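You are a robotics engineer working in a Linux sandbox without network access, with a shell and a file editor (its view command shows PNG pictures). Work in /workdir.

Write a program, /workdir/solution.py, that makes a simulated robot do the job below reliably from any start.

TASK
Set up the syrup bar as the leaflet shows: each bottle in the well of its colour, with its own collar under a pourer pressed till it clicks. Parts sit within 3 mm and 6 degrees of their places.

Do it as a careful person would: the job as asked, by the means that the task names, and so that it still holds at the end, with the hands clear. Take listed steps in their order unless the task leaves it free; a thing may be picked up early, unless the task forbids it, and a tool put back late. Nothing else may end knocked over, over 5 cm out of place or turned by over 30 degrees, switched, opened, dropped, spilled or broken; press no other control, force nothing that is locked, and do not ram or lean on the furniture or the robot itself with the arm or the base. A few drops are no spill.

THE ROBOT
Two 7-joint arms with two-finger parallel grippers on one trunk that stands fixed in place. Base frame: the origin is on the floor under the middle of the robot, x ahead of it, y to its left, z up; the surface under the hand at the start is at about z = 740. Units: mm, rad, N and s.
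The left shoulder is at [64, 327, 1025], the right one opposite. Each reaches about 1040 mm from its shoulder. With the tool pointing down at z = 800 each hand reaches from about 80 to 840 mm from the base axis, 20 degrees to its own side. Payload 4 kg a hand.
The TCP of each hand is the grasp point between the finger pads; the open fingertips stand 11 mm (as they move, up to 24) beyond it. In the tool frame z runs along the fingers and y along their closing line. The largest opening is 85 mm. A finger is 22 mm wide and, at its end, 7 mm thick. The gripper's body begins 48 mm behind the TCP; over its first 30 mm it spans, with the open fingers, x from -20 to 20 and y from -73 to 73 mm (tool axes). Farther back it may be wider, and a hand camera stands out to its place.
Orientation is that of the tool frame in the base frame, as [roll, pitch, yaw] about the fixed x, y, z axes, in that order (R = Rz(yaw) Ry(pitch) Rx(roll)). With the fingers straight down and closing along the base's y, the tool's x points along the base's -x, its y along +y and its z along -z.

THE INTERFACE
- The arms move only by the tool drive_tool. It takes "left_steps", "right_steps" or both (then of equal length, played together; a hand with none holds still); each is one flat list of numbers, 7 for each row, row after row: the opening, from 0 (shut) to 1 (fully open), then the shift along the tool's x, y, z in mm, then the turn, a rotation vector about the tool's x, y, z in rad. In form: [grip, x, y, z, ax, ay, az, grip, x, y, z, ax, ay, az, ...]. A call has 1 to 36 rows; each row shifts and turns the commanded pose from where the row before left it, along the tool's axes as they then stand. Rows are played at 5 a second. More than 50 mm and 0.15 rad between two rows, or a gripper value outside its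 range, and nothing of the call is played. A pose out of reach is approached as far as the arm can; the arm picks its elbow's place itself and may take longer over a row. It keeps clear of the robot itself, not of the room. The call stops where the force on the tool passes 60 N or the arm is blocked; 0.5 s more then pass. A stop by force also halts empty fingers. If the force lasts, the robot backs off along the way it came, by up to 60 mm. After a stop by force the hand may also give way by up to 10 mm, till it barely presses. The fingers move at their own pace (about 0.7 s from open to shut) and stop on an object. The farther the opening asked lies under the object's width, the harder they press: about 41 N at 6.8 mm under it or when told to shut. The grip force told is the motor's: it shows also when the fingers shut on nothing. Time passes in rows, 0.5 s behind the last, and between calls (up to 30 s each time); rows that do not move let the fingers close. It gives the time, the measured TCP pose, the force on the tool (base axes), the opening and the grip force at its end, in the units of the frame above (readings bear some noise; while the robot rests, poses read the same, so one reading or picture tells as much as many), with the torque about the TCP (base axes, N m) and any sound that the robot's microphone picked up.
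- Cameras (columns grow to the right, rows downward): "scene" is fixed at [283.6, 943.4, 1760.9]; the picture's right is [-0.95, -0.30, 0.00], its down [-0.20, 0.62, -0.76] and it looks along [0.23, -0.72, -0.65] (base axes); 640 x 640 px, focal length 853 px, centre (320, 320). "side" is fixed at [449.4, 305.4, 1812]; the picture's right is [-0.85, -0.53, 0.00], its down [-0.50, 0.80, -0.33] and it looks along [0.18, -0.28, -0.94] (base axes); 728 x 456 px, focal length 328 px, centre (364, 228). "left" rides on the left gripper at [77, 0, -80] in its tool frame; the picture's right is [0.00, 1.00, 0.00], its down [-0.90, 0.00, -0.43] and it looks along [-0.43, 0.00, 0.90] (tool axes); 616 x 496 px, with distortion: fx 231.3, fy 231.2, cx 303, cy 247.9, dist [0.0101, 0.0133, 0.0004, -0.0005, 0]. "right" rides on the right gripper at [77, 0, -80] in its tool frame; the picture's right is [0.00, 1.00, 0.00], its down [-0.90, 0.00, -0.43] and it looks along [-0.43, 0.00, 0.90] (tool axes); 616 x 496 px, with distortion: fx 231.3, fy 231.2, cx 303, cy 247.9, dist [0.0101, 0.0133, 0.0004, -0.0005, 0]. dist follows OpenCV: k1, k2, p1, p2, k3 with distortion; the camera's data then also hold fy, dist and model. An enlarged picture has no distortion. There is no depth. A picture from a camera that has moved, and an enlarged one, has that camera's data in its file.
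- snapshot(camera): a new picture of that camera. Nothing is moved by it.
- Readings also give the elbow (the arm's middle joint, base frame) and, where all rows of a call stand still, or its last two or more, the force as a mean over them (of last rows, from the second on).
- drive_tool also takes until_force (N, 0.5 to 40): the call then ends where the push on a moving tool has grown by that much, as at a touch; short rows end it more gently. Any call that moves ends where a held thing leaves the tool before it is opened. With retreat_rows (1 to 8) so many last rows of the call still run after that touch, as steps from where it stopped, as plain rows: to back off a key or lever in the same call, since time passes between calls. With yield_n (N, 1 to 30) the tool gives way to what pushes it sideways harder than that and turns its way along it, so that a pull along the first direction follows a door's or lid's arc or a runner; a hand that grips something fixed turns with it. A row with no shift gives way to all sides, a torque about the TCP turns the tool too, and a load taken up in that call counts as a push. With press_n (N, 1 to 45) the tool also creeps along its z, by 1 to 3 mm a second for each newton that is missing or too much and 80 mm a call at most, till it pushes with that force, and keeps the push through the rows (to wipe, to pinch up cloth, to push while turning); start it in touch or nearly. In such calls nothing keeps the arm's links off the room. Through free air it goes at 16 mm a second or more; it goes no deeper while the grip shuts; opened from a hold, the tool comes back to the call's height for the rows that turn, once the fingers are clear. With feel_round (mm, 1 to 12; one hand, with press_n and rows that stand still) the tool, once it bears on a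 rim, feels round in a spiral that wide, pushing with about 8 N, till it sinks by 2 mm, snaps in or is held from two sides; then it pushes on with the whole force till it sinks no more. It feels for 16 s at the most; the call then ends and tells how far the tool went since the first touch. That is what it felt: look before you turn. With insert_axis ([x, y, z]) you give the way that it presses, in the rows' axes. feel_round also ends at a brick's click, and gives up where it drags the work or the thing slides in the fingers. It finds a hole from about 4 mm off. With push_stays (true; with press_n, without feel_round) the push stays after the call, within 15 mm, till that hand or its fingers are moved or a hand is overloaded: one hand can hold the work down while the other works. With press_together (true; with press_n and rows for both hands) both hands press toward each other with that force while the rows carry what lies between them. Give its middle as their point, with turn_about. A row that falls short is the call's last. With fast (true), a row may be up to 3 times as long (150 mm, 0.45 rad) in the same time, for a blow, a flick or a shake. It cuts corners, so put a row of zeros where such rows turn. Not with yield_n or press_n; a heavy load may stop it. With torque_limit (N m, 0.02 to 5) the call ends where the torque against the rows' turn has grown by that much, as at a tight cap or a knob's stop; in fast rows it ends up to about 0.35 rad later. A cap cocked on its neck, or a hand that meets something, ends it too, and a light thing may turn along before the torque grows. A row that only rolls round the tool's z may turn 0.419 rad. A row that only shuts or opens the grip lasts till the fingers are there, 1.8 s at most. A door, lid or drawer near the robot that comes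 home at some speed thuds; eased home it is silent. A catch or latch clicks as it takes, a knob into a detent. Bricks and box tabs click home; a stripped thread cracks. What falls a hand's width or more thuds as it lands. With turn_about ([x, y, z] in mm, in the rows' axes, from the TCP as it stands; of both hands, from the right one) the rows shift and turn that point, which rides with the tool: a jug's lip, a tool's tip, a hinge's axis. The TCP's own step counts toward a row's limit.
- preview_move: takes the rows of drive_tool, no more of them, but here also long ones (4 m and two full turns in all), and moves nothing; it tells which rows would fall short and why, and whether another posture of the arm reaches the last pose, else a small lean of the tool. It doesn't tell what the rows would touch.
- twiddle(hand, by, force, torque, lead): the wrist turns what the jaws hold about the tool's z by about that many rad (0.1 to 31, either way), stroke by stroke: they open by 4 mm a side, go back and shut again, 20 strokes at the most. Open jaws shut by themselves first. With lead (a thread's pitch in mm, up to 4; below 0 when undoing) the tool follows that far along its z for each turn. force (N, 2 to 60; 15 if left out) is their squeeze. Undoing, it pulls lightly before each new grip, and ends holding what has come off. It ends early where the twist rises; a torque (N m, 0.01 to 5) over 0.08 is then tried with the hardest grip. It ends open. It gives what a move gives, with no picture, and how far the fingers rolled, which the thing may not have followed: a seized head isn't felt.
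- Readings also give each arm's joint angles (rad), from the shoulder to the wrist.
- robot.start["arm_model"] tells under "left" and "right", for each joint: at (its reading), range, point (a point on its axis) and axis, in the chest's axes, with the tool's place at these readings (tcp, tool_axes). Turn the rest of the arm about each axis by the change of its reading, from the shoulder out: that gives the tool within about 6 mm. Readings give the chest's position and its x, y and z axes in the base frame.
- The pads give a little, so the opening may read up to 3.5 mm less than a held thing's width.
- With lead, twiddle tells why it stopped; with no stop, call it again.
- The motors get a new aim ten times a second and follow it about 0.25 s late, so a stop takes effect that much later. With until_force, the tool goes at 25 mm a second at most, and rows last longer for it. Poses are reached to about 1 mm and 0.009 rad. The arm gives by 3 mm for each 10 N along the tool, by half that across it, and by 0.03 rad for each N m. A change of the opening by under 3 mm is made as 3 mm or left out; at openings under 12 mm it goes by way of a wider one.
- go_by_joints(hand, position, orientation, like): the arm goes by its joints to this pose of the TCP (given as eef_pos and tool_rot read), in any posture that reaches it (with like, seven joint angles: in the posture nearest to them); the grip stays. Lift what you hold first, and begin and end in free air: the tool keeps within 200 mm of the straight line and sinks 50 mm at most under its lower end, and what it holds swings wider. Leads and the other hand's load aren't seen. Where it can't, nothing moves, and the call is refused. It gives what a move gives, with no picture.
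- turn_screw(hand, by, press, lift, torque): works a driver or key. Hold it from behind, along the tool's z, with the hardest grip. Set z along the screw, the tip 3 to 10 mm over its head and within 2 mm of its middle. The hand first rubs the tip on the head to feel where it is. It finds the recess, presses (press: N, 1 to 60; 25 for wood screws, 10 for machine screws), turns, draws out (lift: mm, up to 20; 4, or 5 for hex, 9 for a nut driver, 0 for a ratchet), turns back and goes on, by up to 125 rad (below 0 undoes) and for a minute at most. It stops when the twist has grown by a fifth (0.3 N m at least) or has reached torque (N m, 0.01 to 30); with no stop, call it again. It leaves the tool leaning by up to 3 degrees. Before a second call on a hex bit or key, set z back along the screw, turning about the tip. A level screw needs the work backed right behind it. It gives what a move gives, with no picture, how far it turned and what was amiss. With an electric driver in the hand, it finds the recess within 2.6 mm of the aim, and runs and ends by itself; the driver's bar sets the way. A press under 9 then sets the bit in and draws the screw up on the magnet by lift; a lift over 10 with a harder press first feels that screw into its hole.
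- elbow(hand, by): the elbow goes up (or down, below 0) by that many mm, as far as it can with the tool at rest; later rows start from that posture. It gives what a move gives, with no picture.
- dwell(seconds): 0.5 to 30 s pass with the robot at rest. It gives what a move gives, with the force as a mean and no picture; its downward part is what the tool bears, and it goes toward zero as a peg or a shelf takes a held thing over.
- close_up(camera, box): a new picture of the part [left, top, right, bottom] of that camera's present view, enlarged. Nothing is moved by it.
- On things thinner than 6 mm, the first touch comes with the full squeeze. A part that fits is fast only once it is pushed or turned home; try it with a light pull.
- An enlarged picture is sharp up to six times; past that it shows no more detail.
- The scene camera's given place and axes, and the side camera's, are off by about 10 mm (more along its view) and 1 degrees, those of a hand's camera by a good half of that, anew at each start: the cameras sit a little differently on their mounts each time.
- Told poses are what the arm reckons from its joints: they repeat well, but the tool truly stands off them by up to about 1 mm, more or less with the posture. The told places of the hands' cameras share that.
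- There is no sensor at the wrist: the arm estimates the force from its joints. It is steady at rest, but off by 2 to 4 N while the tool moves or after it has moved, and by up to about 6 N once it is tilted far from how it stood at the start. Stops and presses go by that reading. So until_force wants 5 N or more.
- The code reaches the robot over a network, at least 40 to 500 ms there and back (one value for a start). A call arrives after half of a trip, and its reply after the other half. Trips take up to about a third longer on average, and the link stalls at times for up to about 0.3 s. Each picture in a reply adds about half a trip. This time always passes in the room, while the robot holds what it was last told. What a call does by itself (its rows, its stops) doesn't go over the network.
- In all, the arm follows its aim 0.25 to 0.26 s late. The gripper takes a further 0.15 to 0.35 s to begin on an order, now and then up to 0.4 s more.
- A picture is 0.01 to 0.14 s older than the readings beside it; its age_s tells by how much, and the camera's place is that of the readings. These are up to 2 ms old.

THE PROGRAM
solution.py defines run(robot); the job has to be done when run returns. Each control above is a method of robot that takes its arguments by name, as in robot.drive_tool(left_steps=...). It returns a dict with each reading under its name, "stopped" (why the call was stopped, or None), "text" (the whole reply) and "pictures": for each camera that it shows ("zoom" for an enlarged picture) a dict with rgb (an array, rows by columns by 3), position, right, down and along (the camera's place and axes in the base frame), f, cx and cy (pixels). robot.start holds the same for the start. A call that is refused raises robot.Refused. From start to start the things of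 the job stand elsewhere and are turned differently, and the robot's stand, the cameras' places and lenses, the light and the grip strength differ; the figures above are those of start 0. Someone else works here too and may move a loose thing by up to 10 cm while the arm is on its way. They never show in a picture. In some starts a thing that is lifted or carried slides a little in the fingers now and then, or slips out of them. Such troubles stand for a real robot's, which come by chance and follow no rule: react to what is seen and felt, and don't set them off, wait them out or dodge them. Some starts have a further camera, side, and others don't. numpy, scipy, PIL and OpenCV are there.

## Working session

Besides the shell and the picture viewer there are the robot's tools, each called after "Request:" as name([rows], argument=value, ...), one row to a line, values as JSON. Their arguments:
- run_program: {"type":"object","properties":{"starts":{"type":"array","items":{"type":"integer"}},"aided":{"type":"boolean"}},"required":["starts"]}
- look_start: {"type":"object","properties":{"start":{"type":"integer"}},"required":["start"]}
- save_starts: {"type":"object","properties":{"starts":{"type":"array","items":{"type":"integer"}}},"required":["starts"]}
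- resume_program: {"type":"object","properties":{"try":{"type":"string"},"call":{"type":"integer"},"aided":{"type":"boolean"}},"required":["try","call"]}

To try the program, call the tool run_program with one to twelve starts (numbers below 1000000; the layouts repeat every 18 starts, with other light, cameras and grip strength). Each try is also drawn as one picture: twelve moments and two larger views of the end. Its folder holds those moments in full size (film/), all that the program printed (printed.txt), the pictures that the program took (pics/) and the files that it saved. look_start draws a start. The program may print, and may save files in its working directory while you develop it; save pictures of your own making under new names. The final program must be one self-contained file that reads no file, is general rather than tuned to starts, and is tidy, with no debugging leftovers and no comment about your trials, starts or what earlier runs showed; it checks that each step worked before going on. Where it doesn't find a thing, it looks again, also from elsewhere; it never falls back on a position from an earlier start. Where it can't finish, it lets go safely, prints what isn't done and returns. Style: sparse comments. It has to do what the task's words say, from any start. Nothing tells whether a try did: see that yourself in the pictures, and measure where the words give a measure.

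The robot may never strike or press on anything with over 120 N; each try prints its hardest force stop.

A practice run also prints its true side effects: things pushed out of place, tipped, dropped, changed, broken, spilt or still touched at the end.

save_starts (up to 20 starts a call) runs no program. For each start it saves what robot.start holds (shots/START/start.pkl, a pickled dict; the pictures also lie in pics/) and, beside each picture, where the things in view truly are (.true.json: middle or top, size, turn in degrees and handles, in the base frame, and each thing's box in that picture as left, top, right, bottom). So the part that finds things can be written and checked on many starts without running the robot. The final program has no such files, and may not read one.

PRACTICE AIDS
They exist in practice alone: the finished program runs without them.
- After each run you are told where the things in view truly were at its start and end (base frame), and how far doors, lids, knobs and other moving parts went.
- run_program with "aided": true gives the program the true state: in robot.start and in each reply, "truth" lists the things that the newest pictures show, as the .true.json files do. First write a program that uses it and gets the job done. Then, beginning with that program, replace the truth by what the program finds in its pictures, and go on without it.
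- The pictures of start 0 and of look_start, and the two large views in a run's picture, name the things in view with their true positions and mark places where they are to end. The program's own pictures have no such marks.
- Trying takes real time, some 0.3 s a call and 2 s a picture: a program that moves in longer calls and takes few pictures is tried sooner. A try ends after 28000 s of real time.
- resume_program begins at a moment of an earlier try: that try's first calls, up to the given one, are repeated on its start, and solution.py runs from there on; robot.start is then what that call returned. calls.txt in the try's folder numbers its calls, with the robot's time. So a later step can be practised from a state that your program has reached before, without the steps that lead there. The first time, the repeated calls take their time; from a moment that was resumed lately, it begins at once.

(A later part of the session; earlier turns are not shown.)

```bash
cd /workdir; head -c 3500 runs/003_start0/printed.txt; ls runs/003_start0/pics
```

```text
/workdir/runs/003_start0 ['.link', 'solution.py', 'printed.txt', 'pics'] True 2
None
right [500, -200, 1050] err [-0.3  0.2  0.2] [-0.0016  0.002   0.0004] None [] 0.72 1.4 [0.033, 0.393, -0.379, 1.382, 0.143, 1.393, 2.73]
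clock: 1.4
left_eef_pos: [397.7, 231.3, 1097.1]
left_tool_rot: [-3.141, 0.003, -3.141]
left_contact_force: [-0.1, -0.1, 0.0]
left_ft_torque: [0.05, -0.01, 0.0]
left_finger_gap: 85.2
left_grasp_force: 0.0
left_joint angles: [2.239, -0.375, 1.557, 1.625, 0.377, 1.524, 2.44]
left_elbow: [161.0, 438.9, 1419.0]
right_eef_pos: [499.7, -199.8, 1050.2]
right_tool_rot: [3.14, -0.002, -3.142]
right_contact_force: [0.3, 0.0, 1.2]
right_ft_torque: [0.09, 0.24, 0.05]
right_finger_gap: 85.2
right_grasp_force: 0.0
right_joint angles: [0.033, 0.393, -0.379, 1.382, 0.143, 1.393, 2.73]
right_elbow: [219.2, -330.9, 1414.1]
right joints allow a turn about the tool's z of: [6.283, -0.349]
chest position: [-0.1, -0.1, 1024.7]
chest axes: [[1.0, 0.0, 0.0], [0.0, 1.0, 0.0], [0.0, 0.0, 1.0]]
['stopped', 'text', 'clock', 'left_eef_pos', 'left_tool_rot', 'left_contact_force', 'left_ft_torque', 'left_finger_gap', 'left_grasp_force', 'left_joint angles', 'left_elbow', 'right_eef_pos', 'right_tool_rot', 'right_contact_force', 'right_ft_torque', 'right_finger_gap', 'right_grasp_force', 'right_joint angles', 'right_elbow', "right joints allow a turn about the tool's z of", 'chest position', 'chest axes', 'pictures']
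0.9076945781707764 taken ['stopped', 'text', 'taken', 'pictures']
0.7627091407775879 2.48 times; it has an f, cx and cy of its own (500, 616, 3)
0.278226375579834 {'stopped': None, 'text': 'right hand would fall short: row 7, 8, 9, 10, 11, 12 (row 7: joint 4 at its end (1 is at the shoulder); short by 25.0 mm and 0.0 rad; no clear posture reaches the last pose from here)', 'right hand would fall short': 'row 7, 8, 9, 10, 11, 12 (row 7: joint 4 at its end (1 is at the shoulder); short by 25.0 mm and 0.0 rad; no clear posture reaches the last pose from here)', 'pictures': {}}
0.09744977951049805 {'stopped': None, 'text': 'every row is in reach', 'every row is in reach': '', 'pictures': {}}
60 every row is in reach
-60 every row is in reach
right [500, -200, 1050] err [0.6 1.  0. ] [-0.0053 -0.0046  0.0003] None [] 1.11 4.6 [0.154, 0.002, -0.37, 2.168, 0.986, 0.435, 1.817]
right [650, -200, 1050] err [ 0.  -0.2 -1.2] [-0.002   0.0037  0.0006] None [] 1.38 7.3 [0.335, 0.656, -0.127, 2.314, 2.704, 1.44, 0.143]
right [500, -200, 1050] err [ 0.  -0.9 -0.5] [ 0.0036 -0.002   0.0016] None [] 2.51 12.3 [-0.18, 0.461, -0.744, 1.375, 0.312, 1.422, 2.581]
4.7218029499053955 clock: 21.5
left_eef_pos: [397.7, 231.3, 1097.2]
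left_tool_rot: [-3.141, 0.003, -3.141]
left_contact_force: [-0.2, -0.2, -0.1]
left_ft_torque: [0.17, -0.05, 0.11]
left_finger_gap: 85.2
left_grasp_force: 0.1
left_joint angles: [2.239, -0.375, 1.557, 1.625, 0.377, 1.524, 2.44]
left_elbow: [161.0, 438.9, 1419.0]
right_eef_pos: [599.7, -200.3, 1050.6]
right_tool_rot: [-3.138, 0.003, 0.003]
right_contact_force: [1.5, -0.8, 0.1]
right_ft_torque: [0.24, 0.32, -0.08]
right_finger_gap: 85.2
right_grasp_force: 0.2
right_joint angles: [0.44, 0.627, 0.447, 1.002, -0.26, 1.566, -0.063]
right_elbow: [286.9, -229.2, 1364.0]
chest position: [-0.1, -0.1, 1024.7]
chest axes: [[1.0, 0.0, 0.0], [0.0, 1.0, 0.0], [0.0, 0.0, 1.0]]
0.989631175994873 clock: 23.1
left_eef_pos: [397.7, 231.3, 1097.2]
left_tool_rot: [-3.141, 0.003, -3.141]
left_contact_force: [-0.3, -0.1, -0.2]
left_mean force: [-0.16, -0.07000_left.json
000_left.png
000_right.json
000_right.png
000_scene.json
000_scene.png
000_side.json
000_side.png
002_right.json
002_right.png
003_zoom.json
003_zoom.png
```

```bash
cd /workdir; mkdir -p dev; cat > dev/ex.py <<'E'
import numpy as np, time, pickle, os
from scipy.spatial.transform import Rotation as Rot
def ori(a,t):
    a,t=np.radians([a,t]); h=np.array([np.cos(a),np.sin(a),0]); Z=np.array([0,0,1.])
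    x=h*np.cos(t)+Z*np.sin(t); z=h*np.sin(t)-Z*np.cos(t)
    return np.c_[x,np.cross(z,x),z]
class X:
    def __init__(s,robot):
        s.robot=robot; s.r=robot.start; s.g={'left':1,'right':1}; s.n=0; s.az={}
        for h in s.g:
            p,R=s.pose(h); a=np.degrees(np.arctan2(R[0,1],-R[1,1])); q7=s.r[h+'_joint angles'][6]
            if abs(a)>150: a=(a%360) if q7<0 else (a%360)-360
            s.az[h]=a
    def pose(s,h):
        return np.array(s.r[h+'_eef_pos']), Rot.from_euler('xyz',s.r[h+'_tool_rot']).as_matrix()
    def call(s,name,**k):
        s.n+=1; r=getattr(s.robot,name)(**k)
        if 'clock' in r: s.r=r
        return r
    def go(s,h,p,a=None,t=None,g=None,step=45,hold=1,**k):
        p0,R0=s.pose(h); p=np.array(p,float)
        if g is not None: s.g[h]=g
        a0=np.degrees(np.arctan2(R0[0,1],-R0[1,1])); a0+=360*round((s.az[h]-a0)/360)
        hh=np.array([np.cos(np.radians(a0)),np.sin(np.radians(a0)),0]); t0=np.degrees(np.arctan2(R0[:,2]@hh,-R0[2,2]))
        a=a0 if a is None else a; t=t0 if t is None else t
        n=int(max(1,np.ceil(np.linalg.norm(p-p0)/step),np.ceil(np.hypot(a-a0,t-t0)/7.5)))
        rows=[];P,R=p0,R0
        for i in range(1,n+1):
            u=i/n; P1=p0+(p-p0)*u; R1=ori(a0+(a-a0)*u,t0+(t-t0)*u)
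            rows.append([s.g[h],*(R.T@(P1-P)),*Rot.from_matrix(R.T@R1).as_rotvec()]); P,R=P1,R1
        rows+=[[s.g[h],0,0,0,0,0,0]]*hold
        for i in range(0,len(rows),36):
            r=s.call('drive_tool',**{h+'_steps':[float(x) for w in rows[i:i+36] for x in w]},**k)
        s.az[h]=a
        q,Q=s.pose(h)
        print(s.n,h,np.round(p,1),round(a,1),round(t,1),'err',np.round(q-p,1),np.round(Rot.from_matrix(ori(a,t).T@Q).as_rotvec(),3),r['stopped'],r[h+'_joint angles'],'F',r[h+'_contact_force'],'gap',r[h+'_finger_gap'],r[h+'_grasp_force'],s.extra(r))
        return r
    def extra(s,r):
        return [l for l in r['text'].split('\n') if not any(l.startswith(a) for a in('clock','left_','right_','chest','left joints','right joints'))]
    def grip(s,h,g):
        s.g[h]=g; r=s.call('drive_tool',**{h+'_steps':[g,0,0,0,0,0,0]*2})
        print(s.n,'grip',g,r[h+'_finger_gap'],r[h+'_grasp_force'],r[h+'_eef_pos'],r[h+'_contact_force'],s.extra(r))
    def snap(s,c):
        r=s.call('snapshot',camera=c); print(s.n,'snap',c); return r['pictures'][c]
    def zoom(s,c,P,size):
        if c in s.g:
            p,R=s.pose(c); C=p+R@[77,0,-80]; M=np.array([R@[0,1,0],R@[-.902,0,-.432],R@[-.432,0,.902]]); f,cx,cy,W,H=231.3,303,248,616,496
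        else:
            d=s.robot.start['pictures'][c]; C=d['position']; M=np.array([d['right'],d['down'],d['along']]); f,cx,cy=d['f'],d['cx'],d['cy']; H,W=d['rgb'].shape[:2]
        v=M@(np.array(P)-C); u=v[:2]/v[2]*f+[cx,cy]; w=max(size*f/v[2]/2,W/12); hh=w*H/W
        u=np.clip(u,[w,hh],[W-w,H-hh])
        r=s.call('close_up',camera=c,box=[int(u[0]-w),int(u[1]-hh),int(u[0]+w),int(u[1]+hh)]); print(s.n,'zoom',c,P,r['text'])
        return r['pictures']['zoom']
E
cat > solution.py <<'E'
import sys; sys.path.insert(0,'/workdir/dev')
from ex import *
def run(robot):
    x=X(robot)
    x.go('left',[400,450,1120],-20,20)
    x.go('right',[620,-60,1050],20,25)
    for i in range(2): x.go('right',x.pose('right')[0],hold=3); x.grip('right',1)
    C=[680,-50,772]
    x.snap('right'); x.zoom('right',C,520)
    for p,a,t in [([560,-150,960],0,25),([640,-100,980],90,20),([640,-100,980],-70,15),([600,-50,960],-150,0),([600,-150,960],140,0),([520,-50,930],0,60),([640,-180,880],10,25),([640,0,900],20,30)]:
        x.go('right',[*x.pose('right')[0][:2],max(980,x.pose('right')[0][2])])
        x.go('right',[p[0],p[1],max(p[2],980)],a,t); x.go('right',p,hold=2)
        x.snap('right'); x.zoom('right',[680,p[1]*.8,772],260)
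    x.zoom('right',[720,90,772],50)
    x.go('right',[600,0,1020],0,25)
    x.go('right',[670,-330,1020],-30,30); x.snap('right'); x.zoom('right',[730,-425,900],200);x.zoom('right',[730,-425,770],200)
    x.go('right',[470,-250,1000],-50,25); x.go('right',[470,-280,860]); x.snap('right'); x.zoom('right',[450,-322,765],50); x.zoom('right',[382,-409,830],120)
    x.go('right',[450,-50,900],30,25); x.go('right',[480,0,800]); x.snap('right'); x.zoom('right',[526,-8,756],60); x.zoom('right',[544,64,746],60)
    x.go('right',[450,30,900],60,70); x.go('right',[470,100,880]); x.snap('right'); x.zoom('right',[598,209,830],200); x.zoom('right',[598,209,870],60)
    x.go('right',[450,30,1000]); x.go('right',[500,-100,1000],0,0)
    x.go('left',[500,250,1100],-90,90)
    x.zoom('left',[500,-100,1100],420)
    x.zoom('left',[500,-100,1030],180)
    x.go('right',[500,-100,1000],-90,0)
    x.zoom('left',[500,-100,1100],420)
    for g in(1,.7,.45,.2,0):
        x.grip('right',g); x.zoom('left',[500,-100,1030],180); x.snap('right')
E
```

```text
(no output)
```

Request:
run_program(starts=[0])

```text
start 0: the program ran to its end; ended at 111 s after 93 calls; force stops 0; side effects: none; picture: runs/004_start0/film.png
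truly, at the start (base frame, mm): red syrup bottle middle [592.0, 401.0, 814.0], turned 172.0 degrees; red collar middle [406.0, -26.0, 746.0], turned -107.0 degrees; yellow syrup bottle middle [726.0, 210.0, 814.0], turned -117.0 degrees; yellow collar middle [513.0, 179.0, 746.0], turned -40.0 degrees; green syrup bottle middle [682.0, 332.0, 814.0], turned -12.0 degrees; green collar middle [544.0, 64.0, 746.0], turned 39.0 degrees; purple syrup bottle middle [598.0, 209.0, 814.0], turned -128.0 degrees; purple collar middle [428.0, -114.0, 746.0], turned 27.0 degrees; blue syrup bottle middle [485.0, 279.0, 814.0], turned 131.0 degrees; blue collar middle [395.0, -188.0, 746.0], turned -6.0 degrees; white straw cup middle [382.0, -409.0, 800.0], turned 101.0 degrees; sign post middle [696.0, -419.0, 844.0], turned -99.0 degrees; sign post middle [761.0, -429.0, 844.0], turned -99.0 degrees; pink sign middle [595.0, -324.0, 765.0], turned 179.0 degrees; black pourer middle [526.0, -8.0, 756.0], turned -109.0 degrees; black pourer middle [797.0, 91.0, 756.0], turned -11.0 degrees
truly, at the end (base frame, mm): red syrup bottle middle [592.0, 401.0, 814.0], turned 172.0 degrees; red collar middle [406.0, -26.0, 746.0], turned -107.0 degrees; yellow syrup bottle middle [726.0, 210.0, 814.0], turned -117.0 degrees; yellow collar middle [513.0, 179.0, 746.0], turned -40.0 degrees; green syrup bottle middle [682.0, 332.0, 814.0], turned -12.0 degrees; green collar middle [544.0, 64.0, 746.0], turned 39.0 degrees; purple syrup bottle middle [598.0, 209.0, 814.0], turned -128.0 degrees; purple collar middle [428.0, -114.0, 746.0], turned 27.0 degrees; blue syrup bottle middle [485.0, 279.0, 814.0], turned 131.0 degrees; blue collar middle [395.0, -188.0, 746.0], turned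 -6.0 degrees; white straw cup middle [382.0, -409.0, 800.0], turned 101.0 degrees; sign post middle [696.0, -419.0, 844.0], turned -99.0 degrees; sign post middle [761.0, -429.0, 844.0], turned -99.0 degrees; pink sign middle [595.0, -324.0, 765.0], turned 179.0 degrees; black pourer middle [526.0, -8.0, 756.0], turned -109.0 degrees; black pourer middle [797.0, 91.0, 756.0], turned -11.0 degrees
80.   0. 800.] 29.9 25.2 err [ 0.5 -0.8 -0.9] [-0.005 -0.002 -0.001] None [1.141, 0.731, 0.628, 2.012, -1.431, 0.311, 1.138] F [0.2, -0.1, 0.8] gap 85.2 0.0 []
64 snap right
65 zoom right [526, -8, 756] 5.99 times; it has an f, cx and cy of its own
66 zoom right [544, 64, 746] 6.05 times; it has an f, cx and cy of its own
67 right [450.  30. 900.] 60 70 err [0.1 0.  0.7] [-0.005  0.001  0.001] None [1.009, 0.979, 0.838, 2.477, -2.464, 1.717, 2.676] F [1.4, 0.3, 0.8] gap 85.2 0.0 []
68 right [470. 100. 880.] 59.7 70.1 err [-0.8  0.4  0.3] [0.005 0.002 0.002] None [1.134, 1.014, 0.759, 2.304, -2.641, 1.52, 2.573] F [0.6, 0.5, 1.4] gap 85.2 0.1 []
69 snap right
70 zoom right [598, 209, 830] 3.36 times; it has an f, cx and cy of its own
71 zoom right [598, 209, 870] 6.00 times; it has an f, cx and cy of its own
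72 right [ 450.   30. 1000.] 60.0 70.2 err [-0.4 -0.3 -0.2] [ 0.001 -0.     0.003] None [1.129, 0.602, 0.995, 2.443, -2.246, 1.382, 2.545] F [1.0, 0.4, 0.0] gap 85.2 0.0 []
73 right [ 500. -100. 1000.] 0 0 err [-0.1 -0.1  0.8] [-0.002  0.005  0.004] None [1.183, 0.826, 1.461, 1.407, -0.82, 1.595, 0.19] F [1.5, 0.1, -0.4] gap 85.2 0.1 []
74 left [ 500.  250. 1100.] -90 90 err [ 0.1 -0.2  0. ] [-0.003  0.004  0.   ] None [2.096, -0.955, 2.234, 1.686, -0.796, 1.405, 2.182] F [-2.7, 1.1, 1.0] gap 85.2 0.0 []
75 zoom left [500, -100, 1100] 2.69 times; it has an f, cx and cy of its own
76 zoom left [500, -100, 1030] 6.04 times; it has an f, cx and cy of its own
77 right [ 500. -100. 1000.] -90 0 err [ 0.7  0.8 -0.8] [0.004 0.    0.001] None [1.187, 0.977, 1.691, 1.407, -0.997, 1.758, -1.26] F [-0.1, -0.6, 1.0] gap 85.2 0.1 []
78 zoom left [500, -100, 1100] 2.69 times; it has an f, cx and cy of its own
79 grip 1 85.2 0.1 [500.7, -99.3, 999.3] [-0.1, -0.6, 1.1] []
80 zoom left [500, -100, 1030] 5.98 times; it has an f, cx and cy of its own
81 snap right
82 grip 0.7 59.3 0.1 [500.7, -99.3, 999.2] [-0.1, -0.6, 1.0] []
83 zoom left [500, -100, 1030] 5.98 times; it has an f, cx and cy of its own
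84 snap right
85 grip 0.45 37.9 0.0 [500.7, -99.3, 999.2] [-0.3, -0.6, 0.9] []
86 zoom left [500, -100, 1030] 6.03 times; it has an f, cx and cy of its own
87 snap right
88 grip 0.2 17.3 0.0 [500.7, -99.3, 999.2] [-0.1, -0.6, 1.1] []
89 zoom left [500, -100, 1030] 5.98 times; it has an f, cx and cy of its own
90 snap right
91 grip 0 0.0 30.7 [500.7, -99.3, 999.2] [-0.1, -0.5, 1.2] []
92 zoom left [500, -100, 1030] 5.98 times; it has an f, cx and cy of its own
93 snap right
```

```bash
cd /workdir; cat > dev/m.py <<'E'
#!/usr/bin/env python3
"""montage: m.py run cols width n1 n2 ... -> v/m.png"""
import sys,glob
from PIL import Image,ImageDraw
run=glob.glob(f'/workdir/runs/{int(sys.argv[1]):03d}_*')[0]; cols=int(sys.argv[2]); w=int(sys.argv[3])
fs=[]
for n in sys.argv[4:]:
    if '-' in n:
        a,b=map(int,n.split('-')); fs+=[f for i in range(a,b+1) for f in glob.glob(f'{run}/pics/{i:03d}_*.png')]
    else: fs+=glob.glob(f'{run}/pics/{int(n):03d}_*.png')
ims=[Image.open(f).convert('RGB') for f in fs]; ims=[i.resize((w,int(i.height*w/i.width)),Image.LANCZOS) if i.width!=w else i for i in ims]
h=max(i.height for i in ims); M=Image.new('RGB',(cols*w,h*((len(ims)+cols-1)//cols)))
for k,(i,f) in enumerate(zip(ims,fs)):
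    ImageDraw.Draw(i).text((3,3),f.split('/')[-1],fill=(255,255,0)); M.paste(i,(k%cols*w,k//cols*h))
M.save('/workdir/v/m.png'); print(M.size)
E
cut -c1-170 runs/004_start0/printed.txt | grep -v "times;" | head -24; ls runs/004_start0/pics | grep png | tr '\n' ' '; python3 dev/m.py 4 3 616 7 8 12 13 37 38 42 43 48
```

```text
1 left [ 400.  450. 1120.] -20 20 err [0.6 0.  0. ] [-0.002 -0.002 -0.   ] None [1.414, 0.168, 2.232, 1.761, -0.461, 1.363, 1.237] F [0.5, -1.0, -0.8] gap 85.2 0.1 []
2 right [ 620.  -60. 1050.] 20 25 err [-119.7  -25.6   31.9] [-0.674 -0.138  2.347] None [0.066, 0.949, -1.593, 0.967, 1.04, 2.049, 3.056] F [0.4, -2.0, 0.7] gap 85.2 0.1
3 right [ 500.3  -85.6 1081.9] -119.6 7.1 err [-0.3  0.3  0.2] [0.004 0.    0.   ] None [0.068, 0.948, -1.592, 0.967, 1.038, 2.047, 3.056] F [0.3, -1.9, 0.8] gap 85.2 0.0
4 grip 1 85.2 0.1 [500.0, -85.3, 1082.1] [0.3, -2.0, 0.9] []
5 right [ 500.   -85.3 1082.1] -119.6 7.1 err [ 0.1  0.  -0.1] [-0.003  0.007 -0.002] None [0.073, 0.951, -1.588, 0.955, 1.037, 2.056, 3.061] F [0.6, -0.2, 0.8] gap 85.2 
6 grip 1 85.2 0.1 [500.1, -85.3, 1082.1] [0.6, -0.1, 0.7] []
7 snap right
9 right [ 500.1  -85.3 1082.1] -119.5 7.5 err [0. 0. 0.] [-0.004  0.    -0.   ] None [0.073, 0.951, -1.588, 0.955, 1.037, 2.056, 3.061] F [0.7, -0.1, 0.8] gap 85.2 0.1 []
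10 right [ 560. -150.  980.] 0 25 err [-60.2  64.7 101.3] [-0.58  -0.186  2.003] None [0.07, 0.949, -1.59, 0.965, 1.038, 2.049, 3.063] F [0.1, -1.6, 0.3] gap 85.2 0.0 ['r
11 right [ 560. -150.  960.] -119.2 7.3 err [-0.4 -0.5 -0.2] [ 0.001 -0.     0.   ] None [-0.101, 1.271, -1.826, 1.168, 1.372, 2.042, 3.061] F [2.0, 0.4, 1.4] gap 85.2 0.
12 snap right
14 right [ 559.6 -150.5  980. ] -119.2 7.3 err [ -1.5   0.4 -11.1] [0.002 0.    0.   ] None [-0.096, 1.255, -1.826, 1.154, 1.361, 2.051, 3.065] F [1.1, -0.2, 0.7] gap 85.
15 right [ 640. -100.  980.] 90 20 err [-81.7 -50.1 -11.2] [ 0.623 -0.078 -2.56 ] None [-0.096, 1.255, -1.826, 1.154, 1.361, 2.051, 3.065] F [1.1, -0.3, 0.7] gap 85.2 0.0
16 right [ 640. -100.  980.] 240.8 7.3 err [-80.4 -47.5 -11. ] [ 0.007 -0.007  0.   ] None [-0.094, 1.253, -1.826, 1.155, 1.365, 2.044, 3.063] F [-0.3, -0.9, 1.0] gap 85.
17 snap right
19 right [ 559.6 -147.5  980. ] 240.9 6.9 err [-2.1  0.3 -0.5] [-0.002 -0.006  0.01 ] None [-0.094, 1.236, -1.831, 1.141, 1.349, 2.051, 3.06] F [0.4, -1.2, -0.1] gap 85.2
21 right [ 640. -100.  980.] -70 15 err [2.4 0.6 0.9] [-0.001  0.003 -0.008] None [0.393, 0.89, -0.335, 0.752, 0.515, 1.602, -1.834] F [0.4, -0.7, -0.6] gap 85.2 0.1 []
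22 right [ 640. -100.  980.] -69.6 15.2 err [-0.3  0.1 -0.4] [-0.004  0.    -0.003] None [0.391, 0.881, -0.337, 0.773, 0.513, 1.592, -1.84] F [0.9, 0.2, -0.7] gap 85.2 0.
23 snap right
25 right [639.7 -99.9 980. ] -69.5 15.2 err [-0.1 -0.1 -0.3] [0.005 0.001 0.003] None [0.389, 0.873, -0.337, 0.791, 0.513, 1.576, -1.847] F [0.3, 0.9, -0.2] gap 85.2 0.1 
26 right [600. -50. 980.] -150 0 err [-0.2  0.5  0.6] [-0.002 -0.     0.002] None [0.513, 0.778, 0.089, 0.901, -0.065, 1.464, -3.061] F [2.7, -1.3, 0.0] gap 85.2 0.1 []
27 right [600. -50. 960.] -150.1 -0.0 err [ 0.2 -0.5  0.1] [-0.     0.    -0.002] None [0.513, 0.787, 0.089, 0.949, -0.065, 1.407, -3.056] F [1.6, 0.9, 1.6] gap 85.2 0.1 
28 snap right
30 right [600.2 -50.5 980. ] -150.0 -0.0 err [-0.1  0.  -0.7] [-0.     0.002  0.   ] None [0.513, 0.778, 0.093, 0.904, -0.066, 1.461, -3.058] F [1.1, 0.0, -1.3] gap 85.2 
000_left.png 000_right.png 000_scene.png 000_side.png 009_right.png 010_zoom.png 015_right.png 016_zoom.png 020_right.png 021_zoom.png 027_right.png 028_zoom.png 033_right.png 034_zoom.png 040_right.png 041_zoom.png 046_right.png 047_zoom.png 052_right.png 053_zoom.png 058_right.png 059_zoom.png 060_zoom.png 064_right.png 065_zoom.png 066_zoom.png 069_right.png 070_zoom.png 071_zoom.png 075_right.png 076_zoom.png 077_zoom.png 081_right.png 082_zoom.png 083_zoom.png 088_zoom.png 089_zoom.png 092_zoom.png 094_zoom.png 095_right.png 097_zoom.png 098_right.png 100_zoom.png 101_right.png 104_zoom.png 105_right.png 107_zoom.png 108_right.png Traceback (most recent call last):
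  File "/workdir/dev/m.py", line 12, in <module>
    h=max(i.height for i in ims); M=Image.new('RGB',(cols*w,h*((len(ims)+cols-1)//cols)))
ValueError: max() iterable argument is empty
```

View /workdir/v/m.png

```text
The path /workdir/v/m.png does not exist. Please provide a valid path.
```

```bash
cd /workdir; python3 dev/m.py 4 3 616 46 52 53 58 59 60 65 66 70 71 76 77
```

```text
(1848, 2000)
```

View /workdir/v/m.png

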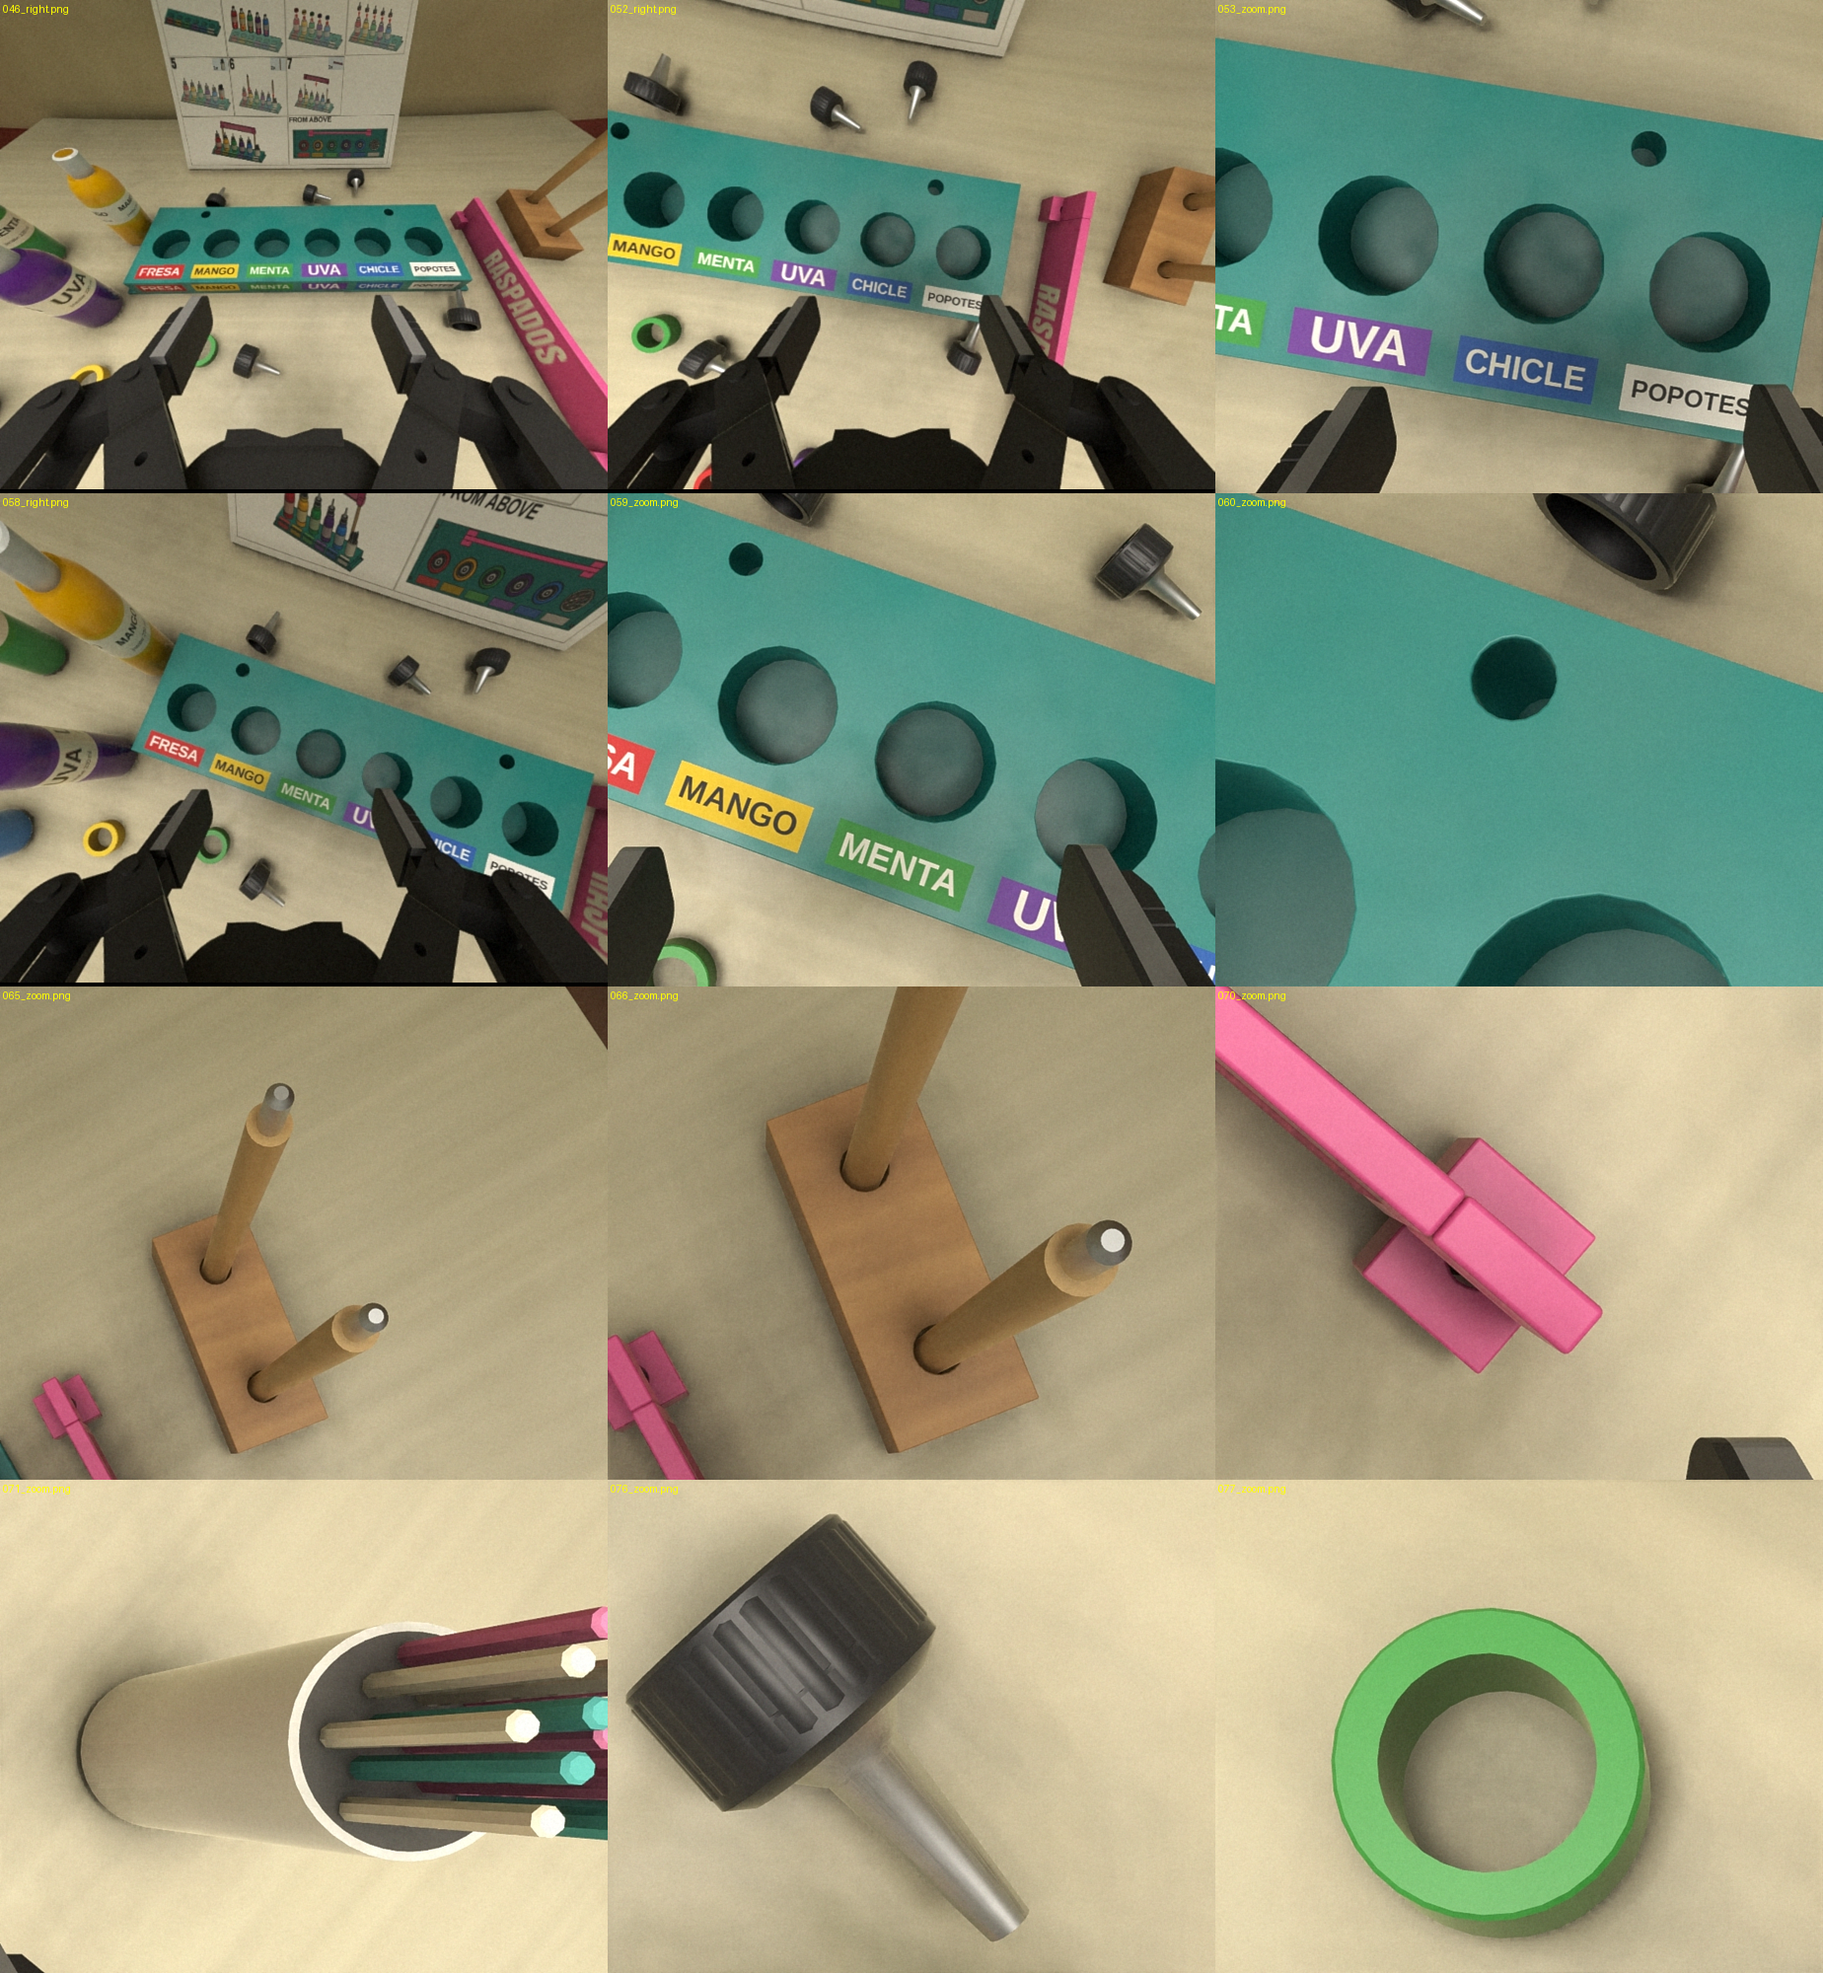

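```bash
cd /workdir; python3 dev/m.py 4 3 616 82 83 88 92 94 100 107 101 108; for n in 088 092 094 100; do cat runs/004_start0/pics/${n}_zoom.json; echo; done
```

```text
(1848, 1500)
{"position": [501.3, 330.2, 1177.0], "right": [-1.0, -0.001, -0.0016], "down": [0.0011, 0.4274, -0.9041], "along": [0.0016, -0.9041, -0.4274], "f": 621.7, "cx": 310.3, "cy": 419.3, "age_s": 0.031}
{"position": [501.1, 330.3, 1177.2], "right": [-1.0, -0.0018, -0.0017], "down": [0.0008, 0.4281, -0.9037], "along": [0.0023, -0.9037, -0.4281], "f": 621.9, "cx": 307.7, "cy": 420.8, "age_s": 0.039}
{"position": [501.2, 330.3, 1177.2], "right": [-1.0, -0.0018, -0.0017], "down": [0.0008, 0.4281, -0.9037], "along": [0.0024, -0.9037, -0.4281], "f": 1384.2, "cx": 310.7, "cy": 413.9, "age_s": 0.021}
{"position": [501.2, 330.3, 1177.2], "right": [-1.0, -0.0018, -0.0017], "down": [0.0008, 0.4281, -0.9037], "along": [0.0024, -0.9037, -0.4281], "f": 1395.3, "cx": 307.7, "cy": 415.2, "age_s": 0.042}
```

View /workdir/v/m.png

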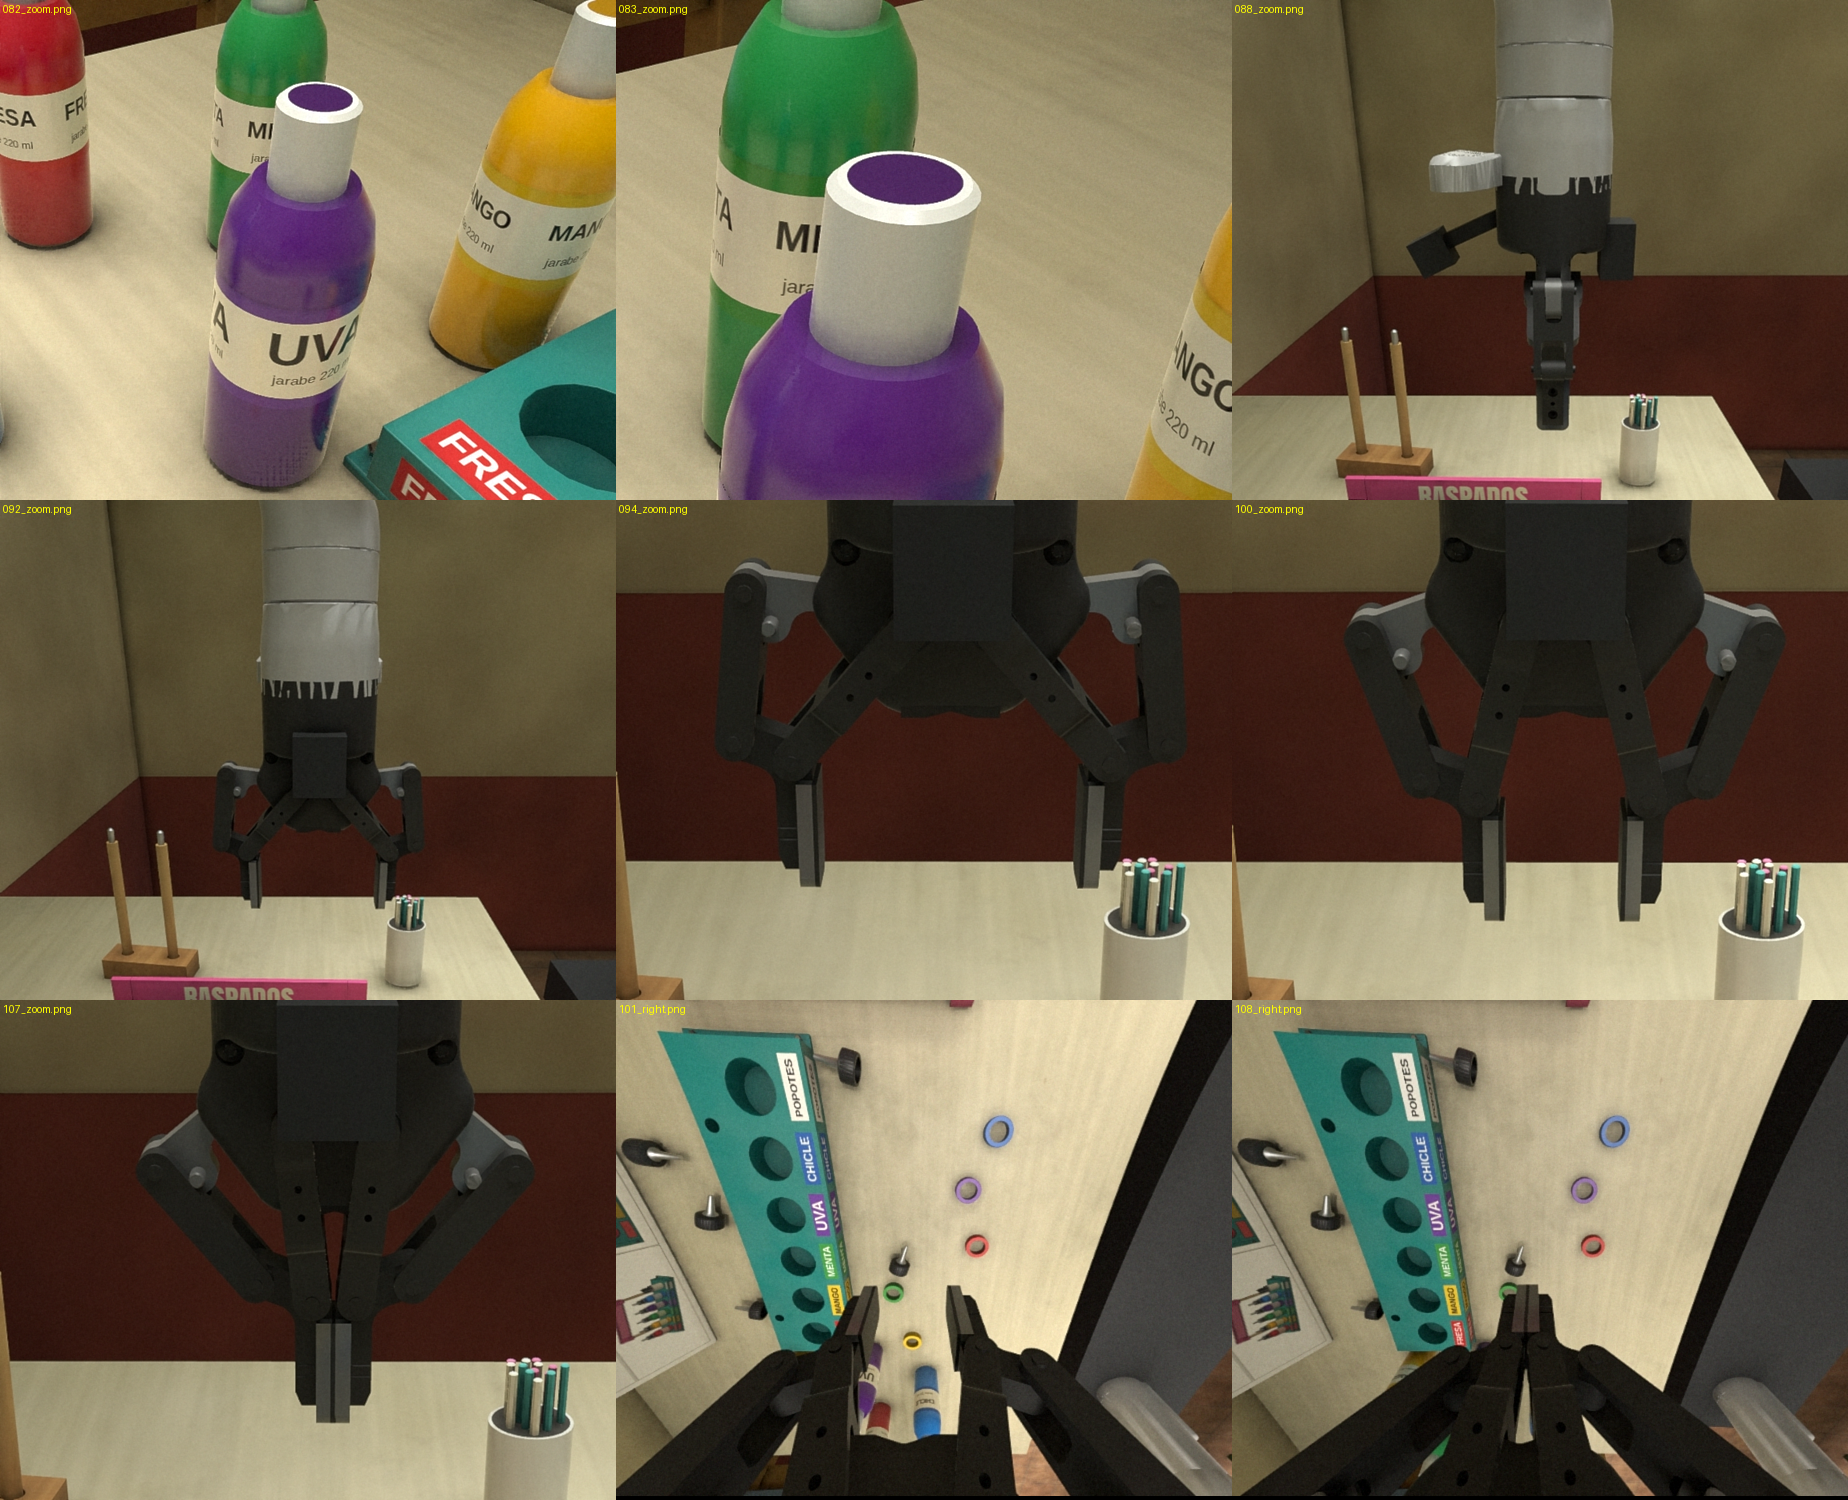

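```bash
cd /workdir; cat > dev/g.py <<'E'
import json,numpy as np
def bp(n,uv,ax,val,run='004_start0'):
    import glob
    d=json.load(open(glob.glob(f'/workdir/runs/{run}/pics/{n:03d}_*.json')[0]))
    r=np.array(d['along'])+np.array(d['right'])*(uv[0]-d['cx'])/d['f']+np.array(d['down'])*(uv[1]-d['cy'])/d['f']
    C=np.array(d['position']); return C+r*(val-C[ax])/r[ax]
if __name__=='__main__':
    o=bp(88,(1552-1232,429),1,-100+46); print('tip',o)
    for nm,uv,y in[('camL',(1407,245),-85),('camB',(1427,276),-85),('camR',(1458,259),-85),('camT',(1440,226),-85),('brk',(1496,212),-100),('brk2',(1496,226),-100),('whiteLB',(1430,190),-75),('whiteLT',(1430,155),-100),('whiteR',(1500,186),-75),('boxTL',(1606,224),-83),('boxBR',(1634,279),-83),('bodyL',(1497,240),-100),('bodyR',(1612,190),-100),('wristL',(1494,50),-100),('wristR',(1613,50),-100),('kn L',(1526,290),-40),('kn R',(1581,290),-40),('fl L',(1533,375),-35),('flR',(1573,375),-35),('bodybot',(1520,253),-70)]:
        p=bp(88,(uv[0]-1232,uv[1]),1,y); print(nm,'x %.1f  z %.1f'%(p[0]-o[0],1000-p[2]))
    for n,dx,dy,pts in[(94,616,500,[(824,886),(801,886),(783,868),(776,790),(716,745),(735,762),(724,585),(745,562),(815,600),(828,520),(902,716),(822,782),(1074,886),(1186,745)]),(100,1232,500,[(1505,920),(1484,920),(1466,903),(1460,800),(1420,797),(1345,635),(1505,817),(1620,920),(1512,750),(1535,640)]),(107,0,1000,[(333,1422),(316,1422),(299,1405),(293,1310),(250,1302),(136,1168),(333,1322)])]:
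        print(n,[tuple(np.round(bp(n,(u-dx,v-dy),1,-89)[[0,2]]*[1,-1]-[497.2,-999.2],1).tolist()) for u,v in pts])
    print([np.round(bp(92,(u,v-500),1,y)[[0,2]]*[1,-1]-[497.2,-999.2],1) for u,v,y in[(293,735,-45),(346,797,-45),(256,660,-150),(382,660,-150),(263,550,-100),(379,550,-100)]])
E
python3 dev/g.py
```

```text
tip [495.31288336 -54.         987.97913076]
camL x 94.8  z -106.6
camB x 83.4  z -86.4
camR x 62.0  z -97.5
camT x 72.4  z -118.5
brk x 37.1  z -125.3
brk2 x 37.4  z -116.4
whiteLB x 75.4  z -141.3
whiteLT x 78.0  z -160.1
whiteR x 32.3  z -143.5
boxTL x -34.3  z -119.9
boxBR x -54.4  z -84.7
bodyL x 37.0  z -107.3
bodyR x -39.0  z -138.9
wristL x 35.2  z -217.8
wristR x -35.9  z -217.7
kn L x 16.3  z -87.8
kn R x -16.7  z -87.7
fl L x 12.4  z -35.2
flR x -12.7  z -35.1
bodybot x 20.6  z -104.1
94 [(39.2, 10.3), (46.8, 10.3), (52.5, 3.8), (53.5, -23.5), (71.8, -38.7), (66.1, -33.0), (66.0, -89.1), (59.3, -95.9), (38.7, -84.5), (34.0, -108.2), (12.7, -48.1), (38.6, -26.2), (-43.8, 10.4), (-77.1, -38.5)]
100 [(16.7, 22.4), (23.7, 22.4), (29.5, 16.1), (30.6, -20.2), (43.3, -21.2), (64.1, -73.6), (16.2, -14.3), (-21.6, 22.4), (13.7, -36.9), (6.4, -72.0)]
107 [(-2.4, 23.6), (3.3, 23.6), (9.0, 17.3), (10.8, -16.6), (24.6, -19.4), (59.0, -63.6), (-2.2, -12.4)]
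[array([  13.2, -120.5]), array([-18.7, -83.8]), array([  41.6, -156.3]), array([ -48.2, -156.1]), array([  31.3, -219.2]), array([ -38., -219.])]
```

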